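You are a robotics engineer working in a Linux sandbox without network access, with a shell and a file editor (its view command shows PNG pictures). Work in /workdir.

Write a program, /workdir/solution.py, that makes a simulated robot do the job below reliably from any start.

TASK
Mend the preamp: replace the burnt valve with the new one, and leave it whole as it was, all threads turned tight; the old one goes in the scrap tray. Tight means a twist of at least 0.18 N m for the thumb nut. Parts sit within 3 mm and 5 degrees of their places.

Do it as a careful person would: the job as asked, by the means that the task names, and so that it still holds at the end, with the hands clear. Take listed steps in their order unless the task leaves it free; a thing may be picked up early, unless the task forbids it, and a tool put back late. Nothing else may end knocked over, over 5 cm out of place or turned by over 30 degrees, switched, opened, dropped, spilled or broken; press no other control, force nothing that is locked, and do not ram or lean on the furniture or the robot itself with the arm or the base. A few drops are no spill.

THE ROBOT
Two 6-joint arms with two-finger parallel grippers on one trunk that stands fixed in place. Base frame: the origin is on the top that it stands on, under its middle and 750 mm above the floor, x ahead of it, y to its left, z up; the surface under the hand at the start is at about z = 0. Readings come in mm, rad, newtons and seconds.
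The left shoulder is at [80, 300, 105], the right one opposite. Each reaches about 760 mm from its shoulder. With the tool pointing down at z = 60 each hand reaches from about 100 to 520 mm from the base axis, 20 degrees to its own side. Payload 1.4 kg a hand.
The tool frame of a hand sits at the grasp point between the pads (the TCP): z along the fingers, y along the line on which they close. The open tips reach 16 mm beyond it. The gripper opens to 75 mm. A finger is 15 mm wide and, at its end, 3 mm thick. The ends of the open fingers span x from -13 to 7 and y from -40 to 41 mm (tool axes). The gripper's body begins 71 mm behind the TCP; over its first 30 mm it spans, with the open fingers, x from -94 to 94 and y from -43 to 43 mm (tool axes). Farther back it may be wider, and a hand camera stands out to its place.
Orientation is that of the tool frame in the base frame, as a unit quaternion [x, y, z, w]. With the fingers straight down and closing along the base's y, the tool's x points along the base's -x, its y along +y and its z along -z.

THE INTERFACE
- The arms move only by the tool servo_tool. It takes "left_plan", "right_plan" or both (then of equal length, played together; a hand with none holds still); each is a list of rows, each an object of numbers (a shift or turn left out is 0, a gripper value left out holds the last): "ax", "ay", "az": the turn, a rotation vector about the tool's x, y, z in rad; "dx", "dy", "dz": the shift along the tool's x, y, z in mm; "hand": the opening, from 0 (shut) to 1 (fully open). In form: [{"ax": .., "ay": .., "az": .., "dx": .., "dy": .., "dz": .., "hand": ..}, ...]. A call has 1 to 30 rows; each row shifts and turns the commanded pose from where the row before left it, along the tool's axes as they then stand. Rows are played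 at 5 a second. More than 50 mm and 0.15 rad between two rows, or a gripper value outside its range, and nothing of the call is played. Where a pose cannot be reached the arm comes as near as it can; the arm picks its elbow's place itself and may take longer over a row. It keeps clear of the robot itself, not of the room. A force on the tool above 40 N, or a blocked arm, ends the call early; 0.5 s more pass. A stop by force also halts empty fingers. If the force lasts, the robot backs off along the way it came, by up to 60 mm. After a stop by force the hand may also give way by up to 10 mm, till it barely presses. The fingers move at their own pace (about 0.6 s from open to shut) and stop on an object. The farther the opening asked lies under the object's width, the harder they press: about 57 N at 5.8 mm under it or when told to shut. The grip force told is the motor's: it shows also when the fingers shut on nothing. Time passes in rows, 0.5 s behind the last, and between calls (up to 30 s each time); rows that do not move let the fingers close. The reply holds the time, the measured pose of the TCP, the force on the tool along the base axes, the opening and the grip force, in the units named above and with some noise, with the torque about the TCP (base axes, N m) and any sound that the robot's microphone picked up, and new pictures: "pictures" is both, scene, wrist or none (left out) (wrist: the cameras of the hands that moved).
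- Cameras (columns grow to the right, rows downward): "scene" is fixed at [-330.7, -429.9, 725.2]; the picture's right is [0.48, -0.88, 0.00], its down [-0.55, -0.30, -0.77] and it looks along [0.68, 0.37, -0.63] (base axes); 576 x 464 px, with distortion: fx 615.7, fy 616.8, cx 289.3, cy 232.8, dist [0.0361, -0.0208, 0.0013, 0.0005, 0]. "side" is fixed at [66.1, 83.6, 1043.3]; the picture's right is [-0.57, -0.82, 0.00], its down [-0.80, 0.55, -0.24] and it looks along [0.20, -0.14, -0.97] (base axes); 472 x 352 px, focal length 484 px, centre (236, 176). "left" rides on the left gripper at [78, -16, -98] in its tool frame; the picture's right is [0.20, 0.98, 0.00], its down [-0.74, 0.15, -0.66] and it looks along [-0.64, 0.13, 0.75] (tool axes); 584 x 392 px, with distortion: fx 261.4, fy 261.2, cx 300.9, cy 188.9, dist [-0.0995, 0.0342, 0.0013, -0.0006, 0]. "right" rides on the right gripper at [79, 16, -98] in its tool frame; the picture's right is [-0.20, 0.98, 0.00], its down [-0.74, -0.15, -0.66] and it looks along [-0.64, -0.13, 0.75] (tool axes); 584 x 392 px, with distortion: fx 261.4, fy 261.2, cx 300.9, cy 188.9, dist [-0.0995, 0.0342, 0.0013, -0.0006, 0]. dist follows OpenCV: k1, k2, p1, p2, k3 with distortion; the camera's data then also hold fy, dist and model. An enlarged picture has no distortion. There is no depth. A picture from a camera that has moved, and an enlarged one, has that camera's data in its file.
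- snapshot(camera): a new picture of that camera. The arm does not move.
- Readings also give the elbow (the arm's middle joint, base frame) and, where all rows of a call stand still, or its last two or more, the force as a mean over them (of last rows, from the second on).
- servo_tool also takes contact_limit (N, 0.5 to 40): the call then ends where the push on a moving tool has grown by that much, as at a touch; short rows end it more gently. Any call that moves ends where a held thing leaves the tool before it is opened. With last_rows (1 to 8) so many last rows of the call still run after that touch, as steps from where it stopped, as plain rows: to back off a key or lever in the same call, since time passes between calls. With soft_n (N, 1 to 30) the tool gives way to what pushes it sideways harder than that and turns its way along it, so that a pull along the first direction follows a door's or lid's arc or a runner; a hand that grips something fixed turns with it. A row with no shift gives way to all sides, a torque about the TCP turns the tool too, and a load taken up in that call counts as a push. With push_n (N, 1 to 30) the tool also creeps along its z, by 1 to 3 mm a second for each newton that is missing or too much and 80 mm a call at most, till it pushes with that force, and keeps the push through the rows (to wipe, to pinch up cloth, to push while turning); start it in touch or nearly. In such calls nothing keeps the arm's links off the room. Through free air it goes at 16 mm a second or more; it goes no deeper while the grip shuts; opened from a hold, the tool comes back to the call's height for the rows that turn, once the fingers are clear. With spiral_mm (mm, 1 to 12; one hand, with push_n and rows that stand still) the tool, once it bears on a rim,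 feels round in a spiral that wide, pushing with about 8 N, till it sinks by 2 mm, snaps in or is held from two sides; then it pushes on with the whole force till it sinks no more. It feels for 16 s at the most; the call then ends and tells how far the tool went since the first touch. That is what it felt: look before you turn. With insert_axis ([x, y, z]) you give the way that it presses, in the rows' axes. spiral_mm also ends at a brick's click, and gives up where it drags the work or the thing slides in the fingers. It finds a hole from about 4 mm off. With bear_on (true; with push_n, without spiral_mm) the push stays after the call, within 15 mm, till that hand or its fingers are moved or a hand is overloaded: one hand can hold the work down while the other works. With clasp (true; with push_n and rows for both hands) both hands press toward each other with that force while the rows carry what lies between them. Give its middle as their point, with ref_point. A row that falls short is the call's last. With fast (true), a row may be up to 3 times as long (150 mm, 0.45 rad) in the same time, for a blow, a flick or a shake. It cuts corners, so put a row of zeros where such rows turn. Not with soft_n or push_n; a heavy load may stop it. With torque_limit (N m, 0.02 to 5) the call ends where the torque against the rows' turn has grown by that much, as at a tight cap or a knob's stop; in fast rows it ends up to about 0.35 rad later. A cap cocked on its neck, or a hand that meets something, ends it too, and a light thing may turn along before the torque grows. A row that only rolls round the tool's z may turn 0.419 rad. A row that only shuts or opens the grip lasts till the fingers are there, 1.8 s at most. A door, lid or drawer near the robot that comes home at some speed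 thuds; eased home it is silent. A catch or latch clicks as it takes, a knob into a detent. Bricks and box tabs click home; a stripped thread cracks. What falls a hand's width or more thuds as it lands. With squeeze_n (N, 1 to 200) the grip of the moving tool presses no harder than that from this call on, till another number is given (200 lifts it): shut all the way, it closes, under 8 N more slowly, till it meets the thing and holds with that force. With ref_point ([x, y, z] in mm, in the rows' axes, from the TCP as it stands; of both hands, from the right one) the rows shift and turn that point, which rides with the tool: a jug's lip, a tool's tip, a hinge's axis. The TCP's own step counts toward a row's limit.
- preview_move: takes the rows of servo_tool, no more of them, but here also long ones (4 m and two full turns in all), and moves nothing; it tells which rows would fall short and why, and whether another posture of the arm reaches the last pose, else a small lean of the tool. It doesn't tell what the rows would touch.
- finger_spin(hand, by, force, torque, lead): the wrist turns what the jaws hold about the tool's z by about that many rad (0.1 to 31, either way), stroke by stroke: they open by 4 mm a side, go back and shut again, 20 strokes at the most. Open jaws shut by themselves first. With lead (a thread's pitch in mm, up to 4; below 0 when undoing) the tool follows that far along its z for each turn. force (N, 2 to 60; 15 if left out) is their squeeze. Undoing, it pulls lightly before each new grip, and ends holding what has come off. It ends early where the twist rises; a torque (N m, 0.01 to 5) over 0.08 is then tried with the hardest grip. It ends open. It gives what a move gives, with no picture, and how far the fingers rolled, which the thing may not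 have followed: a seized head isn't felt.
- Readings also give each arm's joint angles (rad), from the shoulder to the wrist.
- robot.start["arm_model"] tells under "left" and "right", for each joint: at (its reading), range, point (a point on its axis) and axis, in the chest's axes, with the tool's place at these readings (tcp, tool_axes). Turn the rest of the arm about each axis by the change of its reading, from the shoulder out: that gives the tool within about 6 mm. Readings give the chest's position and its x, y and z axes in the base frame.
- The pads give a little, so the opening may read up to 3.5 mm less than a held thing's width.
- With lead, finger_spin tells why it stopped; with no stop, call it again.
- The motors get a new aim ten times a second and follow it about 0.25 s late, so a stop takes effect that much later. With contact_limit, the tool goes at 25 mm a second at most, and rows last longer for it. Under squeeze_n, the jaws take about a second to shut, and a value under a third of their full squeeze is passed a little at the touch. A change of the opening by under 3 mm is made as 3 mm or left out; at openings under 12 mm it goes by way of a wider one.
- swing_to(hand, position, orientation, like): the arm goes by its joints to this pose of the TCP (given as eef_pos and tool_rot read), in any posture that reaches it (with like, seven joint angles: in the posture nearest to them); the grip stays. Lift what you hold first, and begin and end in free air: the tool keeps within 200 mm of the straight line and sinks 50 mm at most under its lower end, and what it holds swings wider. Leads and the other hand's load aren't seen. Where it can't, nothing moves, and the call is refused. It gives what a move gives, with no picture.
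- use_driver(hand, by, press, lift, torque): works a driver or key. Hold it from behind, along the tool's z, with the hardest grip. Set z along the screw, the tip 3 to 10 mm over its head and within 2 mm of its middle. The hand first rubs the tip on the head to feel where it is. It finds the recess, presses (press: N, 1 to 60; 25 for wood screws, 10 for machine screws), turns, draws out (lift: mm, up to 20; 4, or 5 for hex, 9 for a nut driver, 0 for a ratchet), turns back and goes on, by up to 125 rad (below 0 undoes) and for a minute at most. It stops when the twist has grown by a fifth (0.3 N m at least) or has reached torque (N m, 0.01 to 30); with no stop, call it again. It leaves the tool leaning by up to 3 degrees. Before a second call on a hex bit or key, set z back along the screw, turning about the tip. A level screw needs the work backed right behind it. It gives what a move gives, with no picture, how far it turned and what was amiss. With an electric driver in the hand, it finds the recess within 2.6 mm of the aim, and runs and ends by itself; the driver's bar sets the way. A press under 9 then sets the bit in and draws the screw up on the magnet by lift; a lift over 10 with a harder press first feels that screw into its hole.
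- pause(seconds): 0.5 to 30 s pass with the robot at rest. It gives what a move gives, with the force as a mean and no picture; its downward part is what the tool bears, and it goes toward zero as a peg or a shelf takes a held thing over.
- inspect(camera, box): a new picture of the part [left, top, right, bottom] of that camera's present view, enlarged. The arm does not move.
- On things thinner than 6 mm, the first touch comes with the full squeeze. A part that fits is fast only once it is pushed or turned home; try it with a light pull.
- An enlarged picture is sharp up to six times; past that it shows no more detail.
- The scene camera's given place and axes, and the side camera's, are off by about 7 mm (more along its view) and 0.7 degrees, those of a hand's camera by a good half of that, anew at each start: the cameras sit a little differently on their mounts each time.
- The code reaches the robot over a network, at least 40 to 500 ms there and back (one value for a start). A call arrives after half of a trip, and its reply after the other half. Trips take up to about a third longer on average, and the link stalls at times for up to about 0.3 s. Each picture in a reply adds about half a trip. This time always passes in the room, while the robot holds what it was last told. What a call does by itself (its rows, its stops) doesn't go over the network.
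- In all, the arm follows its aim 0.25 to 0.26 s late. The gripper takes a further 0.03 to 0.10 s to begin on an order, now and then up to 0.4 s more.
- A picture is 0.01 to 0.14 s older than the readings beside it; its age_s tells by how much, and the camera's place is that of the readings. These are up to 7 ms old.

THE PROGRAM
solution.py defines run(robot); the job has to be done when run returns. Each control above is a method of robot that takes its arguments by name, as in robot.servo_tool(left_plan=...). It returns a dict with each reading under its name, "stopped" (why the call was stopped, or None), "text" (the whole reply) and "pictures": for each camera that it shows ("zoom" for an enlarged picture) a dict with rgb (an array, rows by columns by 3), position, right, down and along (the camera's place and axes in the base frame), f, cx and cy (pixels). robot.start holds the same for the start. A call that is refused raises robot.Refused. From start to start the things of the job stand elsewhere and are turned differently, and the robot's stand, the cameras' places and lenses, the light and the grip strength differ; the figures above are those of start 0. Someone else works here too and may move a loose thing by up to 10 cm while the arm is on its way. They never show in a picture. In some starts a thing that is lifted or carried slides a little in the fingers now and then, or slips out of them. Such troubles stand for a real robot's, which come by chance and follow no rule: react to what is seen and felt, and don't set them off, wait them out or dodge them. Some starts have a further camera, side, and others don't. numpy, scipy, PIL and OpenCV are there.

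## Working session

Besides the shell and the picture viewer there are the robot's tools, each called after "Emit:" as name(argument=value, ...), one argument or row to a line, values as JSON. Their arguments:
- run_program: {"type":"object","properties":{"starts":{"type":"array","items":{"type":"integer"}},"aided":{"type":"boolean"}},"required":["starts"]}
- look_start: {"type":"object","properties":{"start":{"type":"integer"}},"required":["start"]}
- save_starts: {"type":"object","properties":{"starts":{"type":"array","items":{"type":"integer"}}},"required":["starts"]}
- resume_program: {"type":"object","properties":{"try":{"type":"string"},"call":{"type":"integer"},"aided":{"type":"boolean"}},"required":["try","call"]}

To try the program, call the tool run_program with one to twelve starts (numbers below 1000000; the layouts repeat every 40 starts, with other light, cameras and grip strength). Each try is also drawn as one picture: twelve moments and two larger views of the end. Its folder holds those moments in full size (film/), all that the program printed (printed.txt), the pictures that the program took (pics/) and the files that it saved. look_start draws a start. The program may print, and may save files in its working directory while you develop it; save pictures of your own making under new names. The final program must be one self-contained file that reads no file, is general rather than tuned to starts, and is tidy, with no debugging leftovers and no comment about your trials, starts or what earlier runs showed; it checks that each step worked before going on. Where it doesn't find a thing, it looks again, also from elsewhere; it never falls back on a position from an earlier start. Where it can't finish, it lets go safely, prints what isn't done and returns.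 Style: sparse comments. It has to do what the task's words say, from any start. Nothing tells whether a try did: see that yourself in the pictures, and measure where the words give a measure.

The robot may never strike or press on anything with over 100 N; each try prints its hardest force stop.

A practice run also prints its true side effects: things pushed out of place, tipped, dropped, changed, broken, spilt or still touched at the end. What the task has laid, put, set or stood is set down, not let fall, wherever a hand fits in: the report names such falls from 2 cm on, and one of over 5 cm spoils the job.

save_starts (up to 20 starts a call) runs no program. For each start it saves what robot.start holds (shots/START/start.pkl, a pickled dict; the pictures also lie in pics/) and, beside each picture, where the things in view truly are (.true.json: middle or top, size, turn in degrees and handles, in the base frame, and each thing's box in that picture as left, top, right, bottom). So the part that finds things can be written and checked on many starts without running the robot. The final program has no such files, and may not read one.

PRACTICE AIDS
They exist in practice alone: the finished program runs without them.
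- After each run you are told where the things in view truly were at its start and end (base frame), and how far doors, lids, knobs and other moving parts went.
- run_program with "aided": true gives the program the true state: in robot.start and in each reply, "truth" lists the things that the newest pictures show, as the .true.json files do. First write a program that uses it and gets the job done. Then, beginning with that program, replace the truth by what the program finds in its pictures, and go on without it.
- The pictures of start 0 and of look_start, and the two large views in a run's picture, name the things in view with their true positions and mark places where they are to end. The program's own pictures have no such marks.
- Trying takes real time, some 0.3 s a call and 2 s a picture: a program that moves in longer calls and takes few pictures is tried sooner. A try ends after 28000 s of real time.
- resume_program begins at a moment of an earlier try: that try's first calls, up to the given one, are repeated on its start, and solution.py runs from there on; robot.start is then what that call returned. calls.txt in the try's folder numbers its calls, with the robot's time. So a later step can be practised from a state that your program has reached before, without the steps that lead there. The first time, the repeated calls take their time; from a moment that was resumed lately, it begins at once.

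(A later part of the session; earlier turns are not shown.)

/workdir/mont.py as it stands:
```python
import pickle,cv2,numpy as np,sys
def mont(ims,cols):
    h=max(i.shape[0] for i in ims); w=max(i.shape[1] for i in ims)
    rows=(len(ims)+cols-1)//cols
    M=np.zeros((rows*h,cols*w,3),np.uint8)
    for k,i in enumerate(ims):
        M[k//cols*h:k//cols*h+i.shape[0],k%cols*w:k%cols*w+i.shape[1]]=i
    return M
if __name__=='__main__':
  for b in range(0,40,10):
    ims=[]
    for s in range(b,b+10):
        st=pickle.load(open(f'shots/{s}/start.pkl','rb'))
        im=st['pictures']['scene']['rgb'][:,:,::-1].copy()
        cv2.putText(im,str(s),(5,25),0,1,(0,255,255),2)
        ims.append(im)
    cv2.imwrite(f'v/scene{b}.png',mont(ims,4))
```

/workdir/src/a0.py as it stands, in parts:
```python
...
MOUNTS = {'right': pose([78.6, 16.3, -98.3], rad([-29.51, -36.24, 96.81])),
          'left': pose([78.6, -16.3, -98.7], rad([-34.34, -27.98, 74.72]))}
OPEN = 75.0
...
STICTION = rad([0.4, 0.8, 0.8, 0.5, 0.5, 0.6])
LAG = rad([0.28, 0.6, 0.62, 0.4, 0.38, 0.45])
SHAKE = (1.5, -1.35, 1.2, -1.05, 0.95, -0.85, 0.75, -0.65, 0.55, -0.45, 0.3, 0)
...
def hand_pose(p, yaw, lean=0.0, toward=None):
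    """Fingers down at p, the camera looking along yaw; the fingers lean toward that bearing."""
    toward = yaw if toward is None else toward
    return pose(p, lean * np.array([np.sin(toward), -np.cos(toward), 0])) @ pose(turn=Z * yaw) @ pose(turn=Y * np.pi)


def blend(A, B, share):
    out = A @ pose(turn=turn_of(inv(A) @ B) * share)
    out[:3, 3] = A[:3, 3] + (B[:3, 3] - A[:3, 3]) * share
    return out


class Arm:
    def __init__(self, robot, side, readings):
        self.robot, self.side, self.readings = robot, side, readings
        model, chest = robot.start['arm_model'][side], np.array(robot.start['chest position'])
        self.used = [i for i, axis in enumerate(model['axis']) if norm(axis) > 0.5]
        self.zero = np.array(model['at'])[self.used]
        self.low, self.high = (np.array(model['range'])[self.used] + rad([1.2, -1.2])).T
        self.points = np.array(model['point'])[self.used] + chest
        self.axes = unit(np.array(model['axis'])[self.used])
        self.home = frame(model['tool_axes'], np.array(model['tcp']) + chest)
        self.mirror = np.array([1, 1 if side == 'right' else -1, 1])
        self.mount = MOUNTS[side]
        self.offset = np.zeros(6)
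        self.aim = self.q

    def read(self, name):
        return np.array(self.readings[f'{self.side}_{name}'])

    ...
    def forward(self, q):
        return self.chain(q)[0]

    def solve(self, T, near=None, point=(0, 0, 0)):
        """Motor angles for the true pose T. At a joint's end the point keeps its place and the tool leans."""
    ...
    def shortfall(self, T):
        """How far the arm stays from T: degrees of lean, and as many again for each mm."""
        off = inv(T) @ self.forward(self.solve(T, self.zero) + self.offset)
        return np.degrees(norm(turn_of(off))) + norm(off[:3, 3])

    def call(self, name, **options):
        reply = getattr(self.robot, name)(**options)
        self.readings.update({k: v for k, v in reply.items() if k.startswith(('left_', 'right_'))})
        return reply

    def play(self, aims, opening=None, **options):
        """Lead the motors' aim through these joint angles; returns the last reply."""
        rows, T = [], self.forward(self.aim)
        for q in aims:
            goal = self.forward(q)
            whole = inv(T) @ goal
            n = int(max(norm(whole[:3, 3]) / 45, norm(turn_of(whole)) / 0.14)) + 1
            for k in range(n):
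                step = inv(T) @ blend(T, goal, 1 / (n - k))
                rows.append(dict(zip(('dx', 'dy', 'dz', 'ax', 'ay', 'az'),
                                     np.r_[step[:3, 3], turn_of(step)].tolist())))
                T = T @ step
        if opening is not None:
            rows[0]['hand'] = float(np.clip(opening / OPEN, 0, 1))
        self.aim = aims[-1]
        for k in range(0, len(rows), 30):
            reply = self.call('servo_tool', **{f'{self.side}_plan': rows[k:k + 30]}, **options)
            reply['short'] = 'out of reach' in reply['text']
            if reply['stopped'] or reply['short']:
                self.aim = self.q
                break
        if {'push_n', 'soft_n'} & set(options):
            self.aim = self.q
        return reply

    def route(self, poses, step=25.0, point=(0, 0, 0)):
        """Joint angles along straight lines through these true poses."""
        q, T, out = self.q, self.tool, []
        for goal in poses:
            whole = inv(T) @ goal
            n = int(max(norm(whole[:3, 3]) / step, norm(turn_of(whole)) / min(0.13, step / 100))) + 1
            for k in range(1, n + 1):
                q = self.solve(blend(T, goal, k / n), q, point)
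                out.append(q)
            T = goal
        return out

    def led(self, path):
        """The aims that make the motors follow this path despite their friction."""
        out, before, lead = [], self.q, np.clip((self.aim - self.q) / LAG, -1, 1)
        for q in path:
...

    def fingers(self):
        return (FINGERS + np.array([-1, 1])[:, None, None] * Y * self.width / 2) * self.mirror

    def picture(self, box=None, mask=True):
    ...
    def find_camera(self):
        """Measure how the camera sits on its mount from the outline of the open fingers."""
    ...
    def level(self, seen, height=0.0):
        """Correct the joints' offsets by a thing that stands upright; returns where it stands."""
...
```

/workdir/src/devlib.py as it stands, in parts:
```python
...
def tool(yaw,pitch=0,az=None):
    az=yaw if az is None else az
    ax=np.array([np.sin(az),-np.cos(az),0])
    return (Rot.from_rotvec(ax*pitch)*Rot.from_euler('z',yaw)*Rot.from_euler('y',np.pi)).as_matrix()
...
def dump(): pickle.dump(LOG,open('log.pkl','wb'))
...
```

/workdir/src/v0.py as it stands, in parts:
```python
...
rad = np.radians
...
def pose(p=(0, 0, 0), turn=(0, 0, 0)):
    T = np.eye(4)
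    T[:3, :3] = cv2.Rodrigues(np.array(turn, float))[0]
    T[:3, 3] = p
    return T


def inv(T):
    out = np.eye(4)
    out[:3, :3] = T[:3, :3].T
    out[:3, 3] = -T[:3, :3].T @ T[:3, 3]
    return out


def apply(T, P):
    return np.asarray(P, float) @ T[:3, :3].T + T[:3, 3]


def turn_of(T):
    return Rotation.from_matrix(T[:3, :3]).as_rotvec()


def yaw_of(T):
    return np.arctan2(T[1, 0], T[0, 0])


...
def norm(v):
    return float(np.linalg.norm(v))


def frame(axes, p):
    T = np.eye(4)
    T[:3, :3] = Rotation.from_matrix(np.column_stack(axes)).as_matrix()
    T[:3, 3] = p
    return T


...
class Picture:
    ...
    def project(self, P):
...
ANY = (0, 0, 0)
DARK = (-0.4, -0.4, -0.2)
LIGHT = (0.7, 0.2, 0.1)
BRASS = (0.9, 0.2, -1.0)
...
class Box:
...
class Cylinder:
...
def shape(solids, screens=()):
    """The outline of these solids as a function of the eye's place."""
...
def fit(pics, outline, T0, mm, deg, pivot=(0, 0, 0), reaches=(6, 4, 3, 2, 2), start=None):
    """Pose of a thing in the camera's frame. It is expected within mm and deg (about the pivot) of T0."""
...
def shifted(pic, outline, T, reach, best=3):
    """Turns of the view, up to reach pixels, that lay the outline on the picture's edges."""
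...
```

View /workdir/runs/008_start8/film.png

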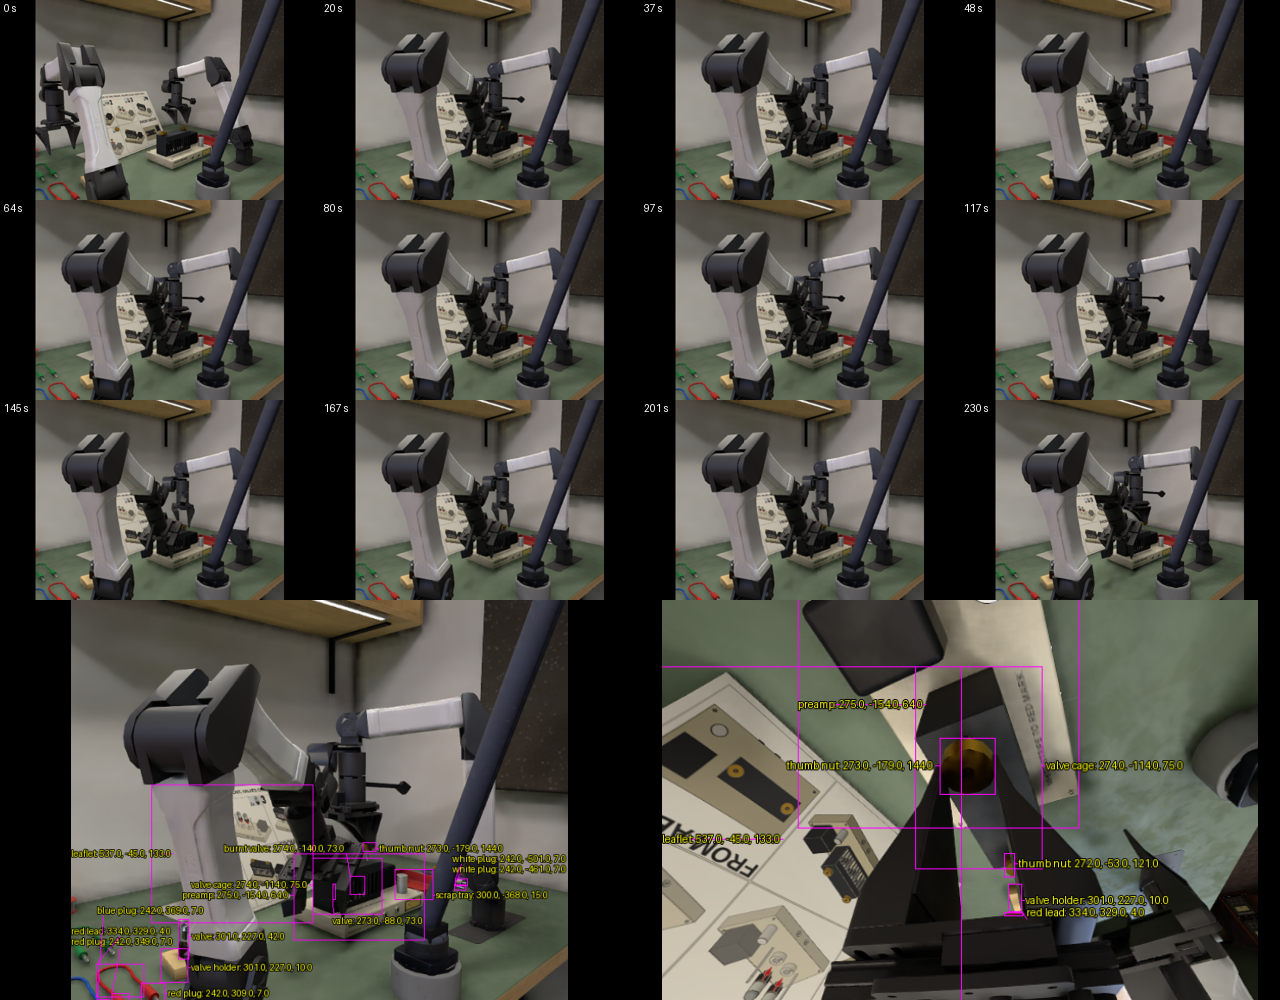

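```bash
cd /workdir && df -h /workdir | tail -1 && python3 - <<'EOF'
s=open('src/a0.py').read()
a=s.index("    def play(self");b=s.index("    def fingers(self)")
new='''    def play(self, aims, opening=None, **options):
        """Lead the motors' aim through these joint angles, after setting the jaws; returns the last reply."""
        rows = [] if opening is None else [{'hand': float(np.clip(opening / OPEN, 0, 1))}]
        T, pace = self.forward(self.aim), 3 if options.get('fast') else 1
        for q in aims:
            goal = self.forward(q)
            whole = inv(T) @ goal
            n = int(max(norm(whole[:3, 3]) / 48, norm(turn_of(whole)) / 0.146) / pace) + 1
            for k in range(n):
                step = inv(T) @ blend(T, goal, 1 / (n - k))
                rows.append(dict(zip(('dx', 'dy', 'dz', 'ax', 'ay', 'az'),
                                     np.r_[step[:3, 3], turn_of(step)].tolist())))
                T = T @ step
            self.aim = q
        for k in range(0, len(rows), 30):
            reply = self.call('servo_tool', **{f'{self.side}_plan': rows[k:k + 30]}, **options)
            reply['cut'] = bool(reply['stopped']) or 'out of reach' in reply['text']
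            if reply['cut']:
                break
        if reply['cut'] or {'push_n', 'soft_n'} & set(options):
            self.aim = self.q
        return reply

    def route(self, poses, step=30.0, turn=0.13, point=(0, 0, 0)):
        """Joint angles along straight lines through these true poses."""
        q, T, out = self.q, self.tool, []
        for goal in poses:
            whole = inv(T) @ goal
            n = int(max(norm(whole[:3, 3]) / step, norm(turn_of(whole)) / turn)) + 1
            for k in range(1, n + 1):
                q = self.solve(blend(T, goal, k / n), q, point)
                out.append(q)
            T = goal
        return out

    def led(self, path):
        """The aims that make the motors follow this path despite their friction."""
        out, before, lead = [], self.q, np.clip((self.aim - self.q) / LAG, -1, 1)
        for q in path:
            lead = np.clip(lead + (q - before) / rad(0.1), -1, 1)
            out.append(np.clip(q + lead * LAG, self.low - rad(0.9), self.high + rad(0.9)))
            before = q
        return out

    def move(self, *poses, step=30.0, turn=0.13, point=(0, 0, 0), free=True, **options):
        """Follow the poses. In free air, what the joints miss is put down to their sag."""
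        path = self.route(poses, step, turn, point)
        reply = self.play(self.led(path), **options)
        if free and not reply['cut']:
            self.aim = self.aim + 0.35 * np.clip(self.q - path[-1], -STICTION, STICTION)
        return reply

    def settle(self, T, within=0.8, tries=4, point=(0, 0, 0)):
        """Shake the joints down on to T; returns the distance that is left."""
        goal = self.solve(T, point=point)
        for k in range(tries):
            self.play([np.clip(goal + STICTION * a * (1, 1, -1, 1, 1, 1), self.low - rad(0.9),
                               self.high + rad(0.9)) for a in SHAKE])
            miss = norm(apply(self.tool, point) - apply(self.forward(goal + self.offset), point))
            if miss < within:
                break
            self.aim = self.aim + (0.9 if miss > 2 else 0.5) * (self.q - goal)
        return miss

    def grip(self, opening, squeeze=200):
        return self.play([], opening, squeeze_n=squeeze)

'''
open('src/a0.py','w').write(s[:a]+new+s[b:])
EOF
cat > src/dbg.py <<'EOF'


# ---- development only
import pickle,time,os,json
np.set_printoptions(precision=2,suppress=True,linewidth=220)
T00=time.time()
def log(*a):
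    with open('log.txt','a') as f: print(*a,file=f)
_call=Arm.call
NCALL=[0]
def _dcall(self,name,**kw):
    r=_call(self,name,**kw);NCALL[0]+=1
    extra=[l for l in r['text'].split('\n') if not l.startswith(('left_','right_','t:','chest','left joints','right joints'))]
    o=' '.join(f"{k[:5]}={len(v) if k.endswith('plan') else v}" for k,v in kw.items())
    if self.side+'_width' in r: log(' ',NCALL[0],o,'t',r['t'],'rt %d'%(time.time()-T00),self.tool[:3,3].round(1),'F',self.read('contact_force'),'T',self.read('ft_torque'),'w',self.width,self.read('finger_force'),'lag',np.degrees(self.aim-self.q).round(1),r['stopped'] or '',extra or '')
    return r
Arm.call=_dcall
_pic=Arm.picture
TAG=[''];NPIC=[0]
def _dpic(self,box=None,mask=True):
    p=_pic(self,box,mask);NCALL[0]+=1
    d={k:v for k,v in p.__dict__.items()}
    d['rgb']=cv2.imencode('.png',p.rgb.astype(np.uint8))[1];d['hidden']=cv2.imencode('.png',p.hidden)[1]
    p.index=NPIC[0];NPIC[0]+=1
    with open('pics.pkl','ab') as f: pickle.dump(dict(tag=TAG[0],pic=d,side=self.side,q=self.q,offset=self.offset.copy(),mount=self.mount,tool=self.tool,width=self.width,call=NCALL[0]),f)
    return p
Arm.picture=_dpic
def note(pic,name,T,solids=None):
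    with open('fits.pkl','ab') as f: pickle.dump((pic.index,name,T),f)
def tru(arm,names=('thumb nut','valve cage','valve','burnt valve','preamp','valve holder','scrap tray'),camera='scene'):
    r=arm.robot.snapshot(camera=camera);NCALL[0]+=1
    log('  TRUTH',[(t['name'],t['centre'],t['yaw'],t['tilt']) for t in r.get('truth',[]) if t['name'] in names])
class _P(pickle.Pickler):
    def persistent_id(self,o):
        if o is self.robot: return 'robot'
        if isinstance(o,type) and globals().get(o.__name__) is o: return o.__name__
class _U(pickle.Unpickler):
    def persistent_load(self,k): return self.robot if k=='robot' else globals()[k]
def _flat(o,seen):
    if type(o).__name__ in ('Job','Arm','Thing','Box','Cylinder','Ring','Lathe') :
        if id(o) in seen: return ('@ref',id(o))
        seen[id(o)]=1
        return ('@obj',id(o),type(o).__name__,{k:_flat(v,seen) for k,v in o.__dict__.items() if k!='robot'})
    if isinstance(o,list): return [_flat(v,seen) for v in o]
    if isinstance(o,dict): return {k:_flat(v,seen) for k,v in o.items() if k not in('pictures','truth')}
    return o
def _unflat(o,seen,robot):
    if isinstance(o,tuple) and o and isinstance(o[0],str) and o[0]=='@ref': return seen[o[1]]
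    if isinstance(o,tuple) and o and isinstance(o[0],str) and o[0]=='@obj':
        x=object.__new__(globals()[o[2]]);seen[o[1]]=x;x.robot=robot
        x.__dict__.update({k:_unflat(v,seen,robot) for k,v in o[3].items()});return x
    if isinstance(o,list): return [_unflat(v,seen,robot) for v in o]
    if isinstance(o,dict): return {k:_unflat(v,seen,robot) for k,v in o.items()}
    return o
def checkpoint(job,name):
    TAG[0]=name;log('CHECK',name,'call',NCALL[0])
    pickle.dump((_flat(job,{}),NCALL[0]),open(f'ck_{name}.pkl','wb'))
def restore(robot,path):
    o,NCALL[0]=pickle.load(open(path,'rb'));job=_unflat(o,{},robot)
    job.right.readings=job.left.readings
    return job
EOF
cat > src/j0.py <<'EOF'


# ---------------------------------------------------------------- the things

class Thing:
    def __init__(self, name, solids):
        self.name, self.solids, self.T = name, solids, None


def moved(solid, by):
    out = copy.copy(solid)
    if isinstance(solid, Box):
        out.low, out.high = solid.low + by, solid.high + by
    else:
        out.at, out.z0, out.z1 = solid.at + (by[0], by[1], 0), solid.z0 + by[2], solid.z1 + by[2]
    return out


import copy
BODY = [Box((-130, -75, 2), (130, 75, 36), LIGHT, 2.7, creases=False, foot=False),
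        Box((62.4, -4.7, 30), (120, 59.9, 87.8), DARK, 6, creases=False, foot=False),
        Cylinder(91, -42.2, 12, 36, 76.5, ANY, foot=False, sides=False)]
CAGE = [Box((-74.9, -27.8, 0), (74.9, 27.8, 78), DARK)]
NUT = [Cylinder(0, 0, 13.0, 5.1, 15.1, BRASS)]
CAGE_AT = np.array([-40.0, 0, 36])
STUDS = np.array([[21.0, 0, 114], [-101.0, 0, 114]])


def match(pic, outline, T0, mm, deg, reach, pivot=(0, 0, 0)):
    starts = shifted(pic, outline, T0, reach, 2 + reach // 20)
    return max((fit([pic], outline, T0, mm, deg, pivot, (8, 6, 4, 3, 2, 2), T) for T in starts), key=lambda f: f.count)


class Job:
    def __init__(self, robot):
        readings = dict(robot.start)
        self.right, self.left = Arm(robot, 'right', readings), Arm(robot, 'left', readings)
        self.preamp = Thing('preamp', BODY)
        self.cage = Thing('cage', CAGE)
        self.nuts = [Thing('nut', NUT), Thing('nut', NUT)]
        self.mounted = {'cage': [moved(s, CAGE_AT) for s in CAGE], 0: [moved(s, STUDS[0]) for s in NUT], 1: [moved(s, STUDS[1]) for s in NUT]}

    def see_preamp(self, arm, reach=12):
        pic = arm.picture()
        solids = BODY + sum(self.mounted.values(), [])
        T0 = inv(arm.camera) @ self.preamp.T
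        f = match(pic, shape(solids), T0, 10, 4, reach, inv(T0)[:3, 3])
        note(pic, 'preamp', f.T)
        if f.share > 0.55:
            self.preamp.T = arm.level(f.T)
        W = self.preamp.T
        log('see', arm.side, pic.index, '%.2f' % f.share, f.count, 'W', W[:3, 3], '%.2f' % np.degrees(yaw_of(W)), 'tool in W', (inv(W) @ arm.tool)[:3, 3], 'off', np.degrees(arm.offset))
        return pic

    def roll_range(self, arm, p):
        """The widest arc of bearings, up to 200 degrees, over which the hand can stand upright at p."""
        yaws = arm.bearing(p) + rad(np.arange(-110, 111, 10))
        short = np.array([arm.shortfall(hand_pose(p, yaw)) for yaw in yaws])
        for allowed in (0.7, 1.5, 2.5, 4, 90):
            runs = [(j - i, i, j) for i in range(len(yaws)) for j in range(i, min(i + 21, len(yaws)))
                    if short[i:j + 1].max() < allowed]
            if runs and max(runs)[0] >= 9 - allowed:
                break
        _, i, j = max(runs)
        log('range', np.degrees(yaws[[i, j]]), allowed)
        return yaws[i], yaws[j]

    def unscrew(self, k):
        arm = self.right
        p = lambda z: apply(self.preamp.T, STUDS[k] + Z * z)
        first, last = self.roll_range(arm, p(26))
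        arc = lambda a, b, z: [hand_pose(p(z), yaw) for yaw in np.linspace(a, b, int(abs(b - a) / 0.3) + 2)[1:]]
        arm.move(*self.over(arm, hand_pose(p(40), first), 158), opening=42)
        self.see_preamp(arm)
        del self.mounted[k]
        z = 19.0
        arm.move(hand_pose(p(z), first), step=5)
        self.see_preamp(arm)
        for stroke in range(45):
            start = arm.tool[2, 3]
            gain = (last - first) / (2 * np.pi)
            arm.move(*arc(first, last, z + gain / 2), hand_pose(p(z + gain + 6), last), turn=0.4, opening=0, fast=stroke > 0, free=False)
            z += gain
            log('stroke', stroke, '%.1f' % z, 'rise %.1f' % (arm.tool[2, 3] - start - gain), (inv(self.preamp.T) @ arm.tool)[:3, 3])
            if arm.tool[2, 3] - start - gain > 3.2:
                arm.move(hand_pose(p(z + 11), last), step=3, free=False)
                if arm.tool[2, 3] - start - gain > 7:
                    break
            arm.move(hand_pose(p(z), last), free=False)
            arm.move(*arc(last, first, z), turn=0.4, opening=42, fast=True)
            if stroke % 4 == 3:
                self.see_preamp(arm)
        arm.move(hand_pose(p(z + 20), last), step=4)

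    def over(self, arm, goal, height):
        up = lambda T: pose(Z * max(0, height - T[2, 3])) @ T
        return up(arm.tool), up(goal), goal

    def in_hand(self, arm, thing, expected, mm, deg, zoom=None):
        T0 = inv(arm.mount) @ expected
        pic = arm.picture(zoom and arm.box(apply(T0, (0, 0, 8)), zoom))
        f = match(pic, shape(thing.solids), inv(pic.turn) @ T0 if 0 else T0, mm, deg, 14)
        note(pic, thing.name, f.T)
        held = arm.mount @ f.T
        log('in hand', thing.name, pic.index, '%.2f' % f.share, f.count, held[:3, 3], 'axis', np.degrees(held[:2, 2]))
        return held if f.share > 0.4 else expected
EOF
python3 - <<'EOF'
import pickle,numpy as np
exec(open('/workdir/src/v0.py').read())
np.set_printoptions(precision=3,suppress=True)
L=pickle.load(open('/workdir/runs/008_start8/log.pkl','rb'))
for i in (13,14): print(L[i]['pic']['stated'],L[i]['pic']['f'],L[i]['pic']['c'],L[i]['pic']['dist'])
print(L[13]['pic']['rgb'].shape)
EOF
```

```text
/dev/vda        252G  1.9G   80G   3% /
[[  -0.948    0.252    0.194  256.2  ]
 [   0.317    0.743    0.589 -254.   ]
 [   0.004    0.62    -0.785  263.5  ]
 [   0.       0.       0.       1.   ]] [261.4 261.2] [300.4 188.4] [-0.1    0.034  0.001 -0.001  0.   ]
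[[  -0.948    0.252    0.194  256.2  ]
 [   0.317    0.743    0.589 -254.   ]
 [   0.004    0.62    -0.785  263.5  ]
 [   0.       0.       0.       1.   ]] [1115.1 1115.1] [297.3 299.2] [0. 0. 0. 0. 0.]
(392, 584, 3)
```

```bash
cd /workdir && python3 - <<'EOF'
from dv import *
ims=[cv2.imread(f'runs/005_start{s}/pics/{n}_left.png') for s in (8,1) for n in ('064','066','068')]
cv2.imwrite('v/a.png',mont([i for i in ims if i is not None],3))
EOF
```

```text
[ WARN:0@0.223] global loadsave.cpp:275 findDecoder imread_('runs/005_start1/pics/066_left.png'): can't open/read file: check file path/integrity
[ WARN:0@0.223] global loadsave.cpp:275 findDecoder imread_('runs/005_start1/pics/068_left.png'): can't open/read file: check file path/integrity
```

View /workdir/v/a.png

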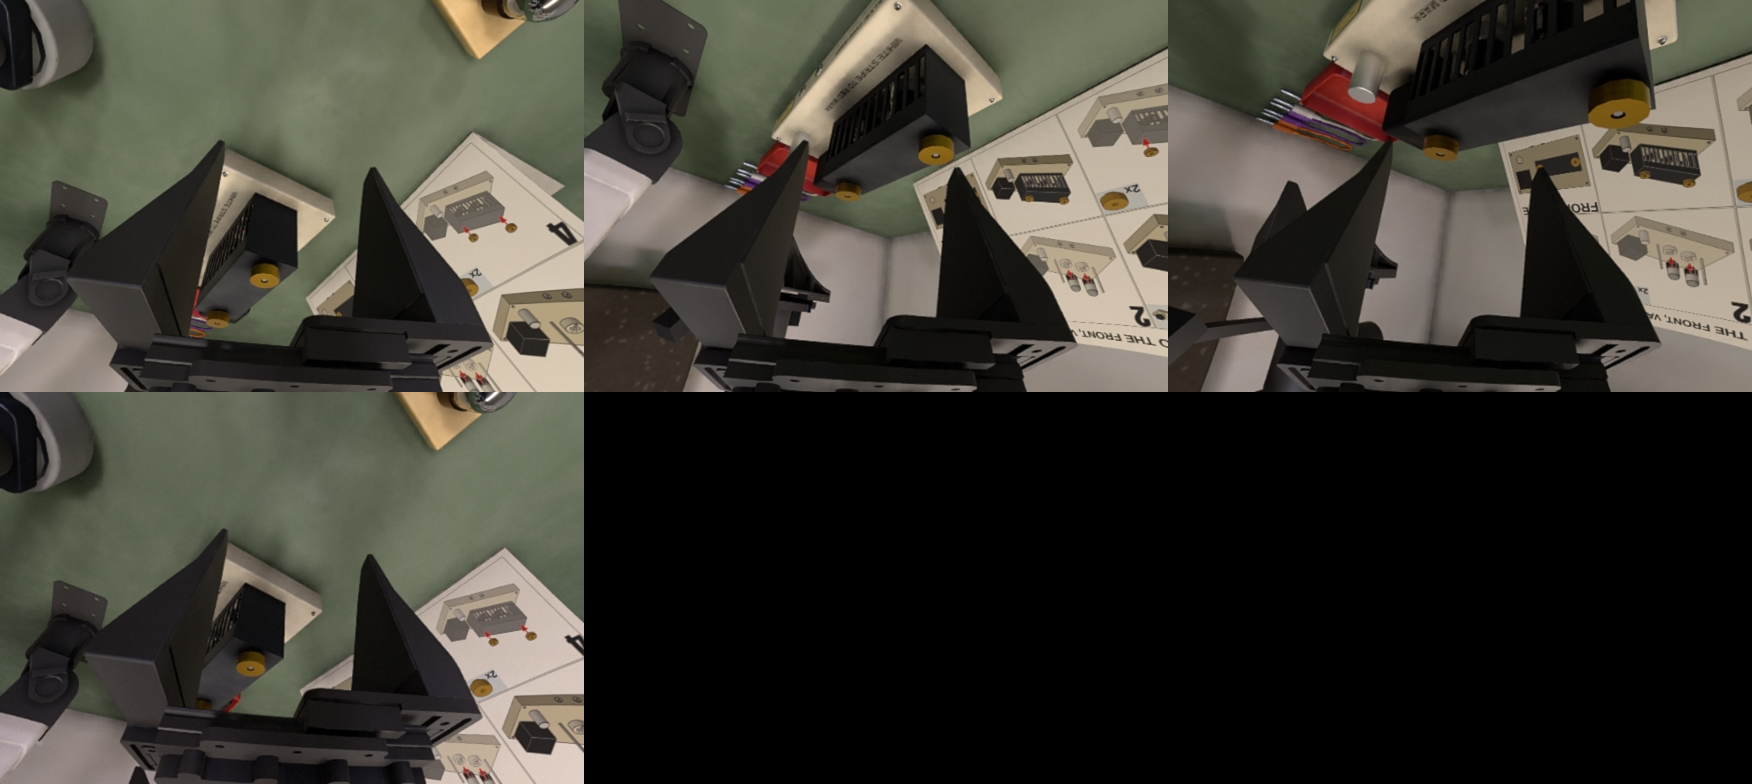

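```bash
cd /workdir && python3 - <<'EOF'
s=open('src/a0.py').read()
s=s.replace('''    def fingers(self):''','''    def bearing(self, p):
        return np.arctan2(*(np.array(p) - self.points[0])[1::-1])

    def box(self, P, zoom):
        """The part of the picture, smaller by zoom, around a point in the camera's frame."""
        half = self.lens.size / zoom / 2
        centre = np.clip(self.lens.project(np.array(P)), half, self.lens.size - half)
        return np.r_[centre - half, centre + half]

    def fingers(self):''')
s=s.replace('''        self.mount = MOUNTS[side]
''','''        self.mount, self.lens = MOUNTS[side], Picture(robot.start['pictures'][side])
''')
open('src/a0.py','w').write(s)
s=open('src/dbg.py').read()
s=s.replace("('Job','Arm',","('Job','Arm','Picture',")
open('src/dbg.py','w').write(s)
EOF
cat > src/e3.py <<'EOF'

WOOD=(0.9,0.1,-0.6);RED=(1,-1,0)
HOLDER=[Box((-35,-35,0),(35,35,20),WOOD,1.5)]
def run(robot):
    job=Job(robot);R,L=job.right,job.left
    tr=lambda n:[pose(t['centre'][:2]+[0],Z*rad(t['yaw'])) for t in robot.start['truth'] if t['name']==n][0]
    job.preamp.T=tr('preamp');H=tr('valve holder');TR=tr('scrap tray')
    log(R.find_camera(),L.find_camera())
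    R.move(pose(Z*30)@R.tool,hand_pose((260,-300,165),0),hand_pose((200,-200,168),rad(20)))
    TAG[0]='survey';job.see_preamp(R,40)
    TAG[0]='tray'
    for yaw,z,back in((-40,150,60),(0,130,30),(30,110,0)):
        R.move(hand_pose(TR[:3,3]+Z*z-X*back,rad(yaw)));R.picture()
    R.move(hand_pose((200,-200,168),rad(20)))
    def seeH(tag,reach=14):
        nonlocal H
        TAG[0]=tag;pic=L.picture();T0=inv(L.camera)@H
        f=match(pic,shape(HOLDER,[Cylinder(0,0,16,20,78,ANY)]),T0,10,3,reach,inv(T0)[:3,3]);note(pic,'holder',f.T)
        if f.share>.5: H=L.level(f.T)
        log('holder',pic.index,f.share,f.count,H[:3,3],np.degrees(yaw_of(H)),np.degrees(L.offset))
        z=L.picture(L.box(apply(inv(L.camera)@H,(0,0,40)),2.2));note(z,'holder',f.T)
    L.move(pose(Z*30)@L.tool,hand_pose((260,290,165),0),hand_pose((215,205,160),rad(-10)))
    seeH('lsurvey',40)
    for b,d,z,lean in((0,60,120,0),(-50,50,110,0),(0,70,70,30),(-70,60,70,35)):
        a=rad(b);L.move(hand_pose(H[:3,3]+Z*z-d*np.array([np.cos(a),np.sin(a),0]),a,rad(lean)));seeH('h')
    G=hand_pose((0,0,64),rad(35),rad(25))
    L.move(pose(Z*45)@L.tool);L.move(H@G@pose(-Z*40),opening=50);seeH('pre')
    L.move(H@G,step=6);seeH('at');L.settle(H@G);L.grip(0,15);seeH('grip')
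    L.move(pose(Z*10)@L.tool,step=2,free=False);L.move(pose(Z*30)@L.tool,step=5);seeH('up');tru(L,camera='left')
    L.move(pose(Z*30)@L.tool,hand_pose((215,20,130),rad(-30),rad(25)));TAG[0]='show';L.picture()
    for p,yaw,lean in(((160,-90,120),60,35),((130,-70,70),60,55)):
        R.move(hand_pose(p,rad(yaw),rad(lean)));R.picture();R.picture(R.box(apply(inv(R.camera),L.tool[:3,3]-Z*25),3))
    tru(L,camera='left')
EOF
cat src/v0.py src/a0.py src/dbg.py src/j0.py src/e3.py > solution.py
cat > viewlog.py <<'EOF'
import sys,pickle,glob
from mont import *
def load(pat):
    d=glob.glob(f'/workdir/runs/{pat}*')[0];L=[]
    with open(d+'/pics.pkl','rb') as f:
        while True:
            try:L.append(pickle.load(f))
            except Exception:break
    try:
        with open(d+'/fits.pkl','rb') as f:
            while True:
                i,n,T=pickle.load(f)[:3];L[i].setdefault('fits',{})[n]=T
    except Exception:pass
    return L
def image(e): return cv2.imdecode(e['pic']['rgb'],1)
if __name__=='__main__':
    ims=[]
    for pat in sys.argv[1].split(','):
        L=load(pat);sel=sys.argv[3:]
        for i,e in enumerate(L):
            if sel and e['tag'] not in sel and str(i) not in sel and str(i-len(L)) not in sel: continue
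            im=((image(e)[:,:,::-1]/255)**0.75*255).astype(np.uint8).copy(); cv2.putText(im,f"{i} {e['tag']}",(5,20),0,.7,(0,255,255),2); ims.append(im)
    cv2.imwrite('v/a.png',mont(ims,int(sys.argv[2])))
    print(len(L),len(ims))
EOF
```

```text
(no output)
```

Emit:
run_program(
  starts=[8,2],
  aided=true,
)

```text
start 8: the program ran to its end; ended at 45 s after 51 calls; force stops 0; side effects: valve new is still touched; picture: runs/009_start8/film.png
truly, at the start (base frame, mm): preamp middle [275.0, -154.0, 64.0], turned -88.0 degrees; valve cage middle [274.0, -114.0, 75.0], turned -88.0 degrees; valve middle [273.0, -88.0, 73.0], turned -88.0 degrees; valve middle [301.0, 227.0, 42.0], turned -95.0 degrees; thumb nut middle [272.0, -53.0, 121.0], turned -88.0 degrees; thumb nut middle [276.0, -175.0, 121.0], turned -88.0 degrees; burnt valve middle [274.0, -140.0, 73.0], turned -88.0 degrees; scrap tray inside top [300.0, -368.0, 4.0], turned -90.0 degrees; green plug middle [452.0, 309.0, 7.0], turned -90.0 degrees; red lead middle [334.0, 329.0, 4.0]; green plug middle [452.0, 349.0, 7.0], turned -90.0 degrees; valve holder middle [301.0, 227.0, 10.0], turned -95.0 degrees; blue lead middle [334.0, 389.0, 4.0]; scrap tray middle [300.0, -368.0, 15.0], turned -90.0 degrees; red plug middle [242.0, 309.0, 7.0], turned -90.0 degrees; red plug middle [242.0, 349.0, 7.0], turned -90.0 degrees
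truly, at the end (base frame, mm): preamp middle [275.0, -154.0, 64.0], turned -88.0 degrees; valve cage middle [274.0, -114.0, 75.0], turned -88.0 degrees; valve middle [273.0, -88.0, 73.0], turned -88.0 degrees; valve middle [209.0, 9.0, 105.0], turned -64.0 degrees; thumb nut middle [272.0, -53.0, 121.0], turned -88.0 degrees; thumb nut middle [276.0, -175.0, 121.0], turned -88.0 degrees; burnt valve middle [274.0, -140.0, 73.0], turned -88.0 degrees; valve holder middle [301.0, 227.0, 10.0], turned -95.0 degrees; red plug middle [242.0, 309.0, 7.0], turned -90.0 degrees; leaflet middle [537.0, -45.0, 133.0], turned -80.0 degrees; scrap tray middle [300.0, -368.0, 15.0], turned -90.0 degrees; red plug middle [242.0, 349.0, 7.0], turned -90.0 degrees; red lead middle [334.0, 329.0, 4.0]; blue plug middle [242.0, 369.0, 7.0], turned -90.0 degrees; green plug middle [452.0, 309.0, 7.0], turned -90.0 degrees; blue lead middle [334.0, 389.0, 4.0]

start 2: the program crashed; ended at 0 s after 0 calls; force stops 0; side effects: none; picture: runs/009_start2/film.png
truly, at the start (base frame, mm): preamp middle [300.0, -144.0, 64.0], turned -96.0 degrees; valve cage middle [304.0, -104.0, 75.0], turned -96.0 degrees; valve middle [307.0, -78.0, 73.0], turned -96.0 degrees; valve middle [272.0, 177.0, 42.0], turned -106.0 degrees; thumb nut middle [311.0, -43.0, 121.0], turned -96.0 degrees; thumb nut middle [297.0, -164.0, 121.0], turned -96.0 degrees; burnt valve middle [301.0, -130.0, 73.0], turned -96.0 degrees; scrap tray inside top [307.0, -373.0, 4.0], turned -93.0 degrees; green plug middle [452.0, 309.0, 7.0], turned -90.0 degrees; red lead middle [334.0, 329.0, 4.0]; green plug middle [452.0, 349.0, 7.0], turned -90.0 degrees; blue lead middle [334.0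, 389.0, 4.0]; scrap tray middle [307.0, -373.0, 15.0], turned -93.0 degrees; red plug middle [242.0, 309.0, 7.0], turned -90.0 degrees; green lead middle [545.0, 329.0, 4.0]; red plug middle [242.0, 349.0, 7.0], turned -90.0 degrees
truly, at the end (base frame, mm): preamp middle [300.0, -144.0, 64.0], turned -96.0 degrees; valve cage middle [304.0, -104.0, 75.0], turned -96.0 degrees; valve middle [307.0, -78.0, 73.0], turned -96.0 degrees; valve middle [272.0, 177.0, 42.0], turned -106.0 degrees; thumb nut middle [311.0, -43.0, 121.0], turned -96.0 degrees; thumb nut middle [297.0, -164.0, 121.0], turned -96.0 degrees; burnt valve middle [301.0, -130.0, 73.0], turned -96.0 degrees; scrap tray inside top [307.0, -373.0, 4.0], turned -93.0 degrees; green plug middle [452.0, 309.0, 7.0], turned -90.0 degrees; red lead middle [334.0, 329.0, 4.0]; green plug middle [452.0, 349.0, 7.0], turned -90.0 degrees; blue lead middle [334.0, 389.0, 4.0]; scrap tray middle [307.0, -373.0, 15.0], turned -93.0 degrees; red plug middle [242.0, 309.0, 7.0], turned -90.0 degrees; green lead middle [545.0, 329.0, 4.0]; red plug middle [242.0, 349.0, 7.0], turned -90.0 degrees
Traceback (most recent call last):
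  File "solution.py", line 699, in run
    job.preamp.T=tr('preamp');H=tr('valve holder');TR=tr('scrap tray')
                                ~~^^^^^^^^^^^^^^^^
  File "solution.py", line 698, in <lambda>
    tr=lambda n:[pose(t['centre'][:2]+[0],Z*rad(t['yaw'])) for t in robot.start['truth'] if t['name']==n][0]
                ~~~~~~~~~~~~~~~~~~~~~~~~~~~~~~~~~~~~~~~~~~~~~~~~~~~~~~~~~~~~~~~~~~~~~~~~~~~~~~~~~~~~~~~~~^^^
IndexError: list index out of range
```

```bash
cd /workdir; grep -vE "^  [0-9]" runs/009_start8/log.txt | cut -c1-220; grep -E "^  (3[3-9]|4[0-3]) " runs/009_start8/log.txt | cut -c1-220; python3 viewlog.py 009_start8 4 3 4 5 6 7 8 10 12 14 16 17 18 20 22 24 25 26 27 28 29
```

```text
0.925 0.925
see right 2 0.94 294 W [ 281.38 -149.9    -0.  ] -86.45 tool in W [ 37.1  -79.66 167.47] off [-0.   -0.15 -0.06 -1.86 -1.6   0.  ]
holder 6 0.9473684210526315 72 [299.89 222.28   0.  ] -97.81486163265106 [-0.   -0.31 -0.4   0.32 -0.38  0.  ]
holder 8 0.9473684210526315 72 [300.18 223.72   0.  ] -97.61267850298657 [-0.   -0.13 -0.18 -0.02 -0.4   0.  ]
holder 10 0.967741935483871 90 [299.74 234.75  -0.  ] -97.47172405551945 [-0.   -0.08 -0.14  0.49  1.82  0.  ]
holder 12 0.7792207792207793 60 [304.6  224.08  -0.  ] -96.89498843416614 [-0.   -0.23  0.25 -1.21  0.05  0.53]
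holder 14 0.7662337662337663 59 [304.94 224.55  -0.  ] -96.80672865440016 [-0.   -0.22  0.21 -1.05 -0.17  0.58]
holder 16 0.945054945054945 86 [299.41 232.02   0.  ] -96.80275126716667 [-0.   -0.43 -0.28  1.18  1.2   0.64]
holder 18 0.8478260869565217 78 [300.31 230.23   0.  ] -96.94639789114137 [-0.   -0.41 -0.23  1.02  1.27  0.62]
holder 20 0.8478260869565217 78 [300.74 232.15  -0.  ] -96.79706964175938 [-0.   -0.41 -0.25  1.17  1.44  0.61]
holder 22 0.9841269841269841 62 [295.74 233.81   0.  ] -96.49749498491866 [-0.   -0.36 -0.25  1.89  1.41  0.68]
  TRUTH [('preamp', [275.0, -154.0, 64.0], -88.0, 0), ('valve cage', [274.0, -114.0, 75.0], -88.0, 0), ('valve', [273.0, -88.0, 73.0], -88.0, 0), ('valve', [300.0, 227.0, 83.0], -96.0, 0), ('thumb nut', [272.0, -53.0, 12
  TRUTH [('preamp', [275.0, -154.0, 64.0], -88.0, 0), ('valve cage', [274.0, -114.0, 75.0], -88.0, 0), ('valve', [273.0, -88.0, 73.0], -88.0, 0), ('valve', [209.0, 9.0, 105.0], -64.0, 2), ('thumb nut', [272.0, -53.0, 121
  34 left_=12 t 31.8 rt 68 [299.8 230.1  64. ] F [-1.9  0.2 -1.3] T [ 0.   -0.01  0.01] w 49.9 0.0 lag [ 0.   0.  -0.  -0.1  0.1  0.1]  
  35 left_=1 squee=15 t 34.2 rt 72 [300.3 230.1  64. ] F [-0.6  0.3  0.5] T [-0.04 -0.02 -0.01] w 27.4 14.2 lag [ 0.   0.  -0.   0.   0.1  0.2]  
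  38 left_=6 t 36.3 rt 79 [300.1 230.6  74.3] F [ 0.4  0.4 -1. ] T [-0.01 -0.03  0.01] w 27.4 14.5 lag [ 0.  -0.4 -0.7  0.6  0.1  0.2]  
  39 left_=7 t 38.3 rt 84 [299.5 230.8 104.9] F [ 0.3 -0.3 -1.1] T [-0.01 -0.03  0.  ] w 27.4 14.7 lag [ 0.  -0.4 -0.6  0.3  0.1  0.2]  
  43 left_=10 t 41.3 rt 94 [212.5  19.8 129.7] F [-0.4  1.6 -2. ] T [-0.01 -0.03 -0.03] w 27.4 14.0 lag [-0.1  0.7 -0.8  0.3  0.5  0.6]  
29 19
```

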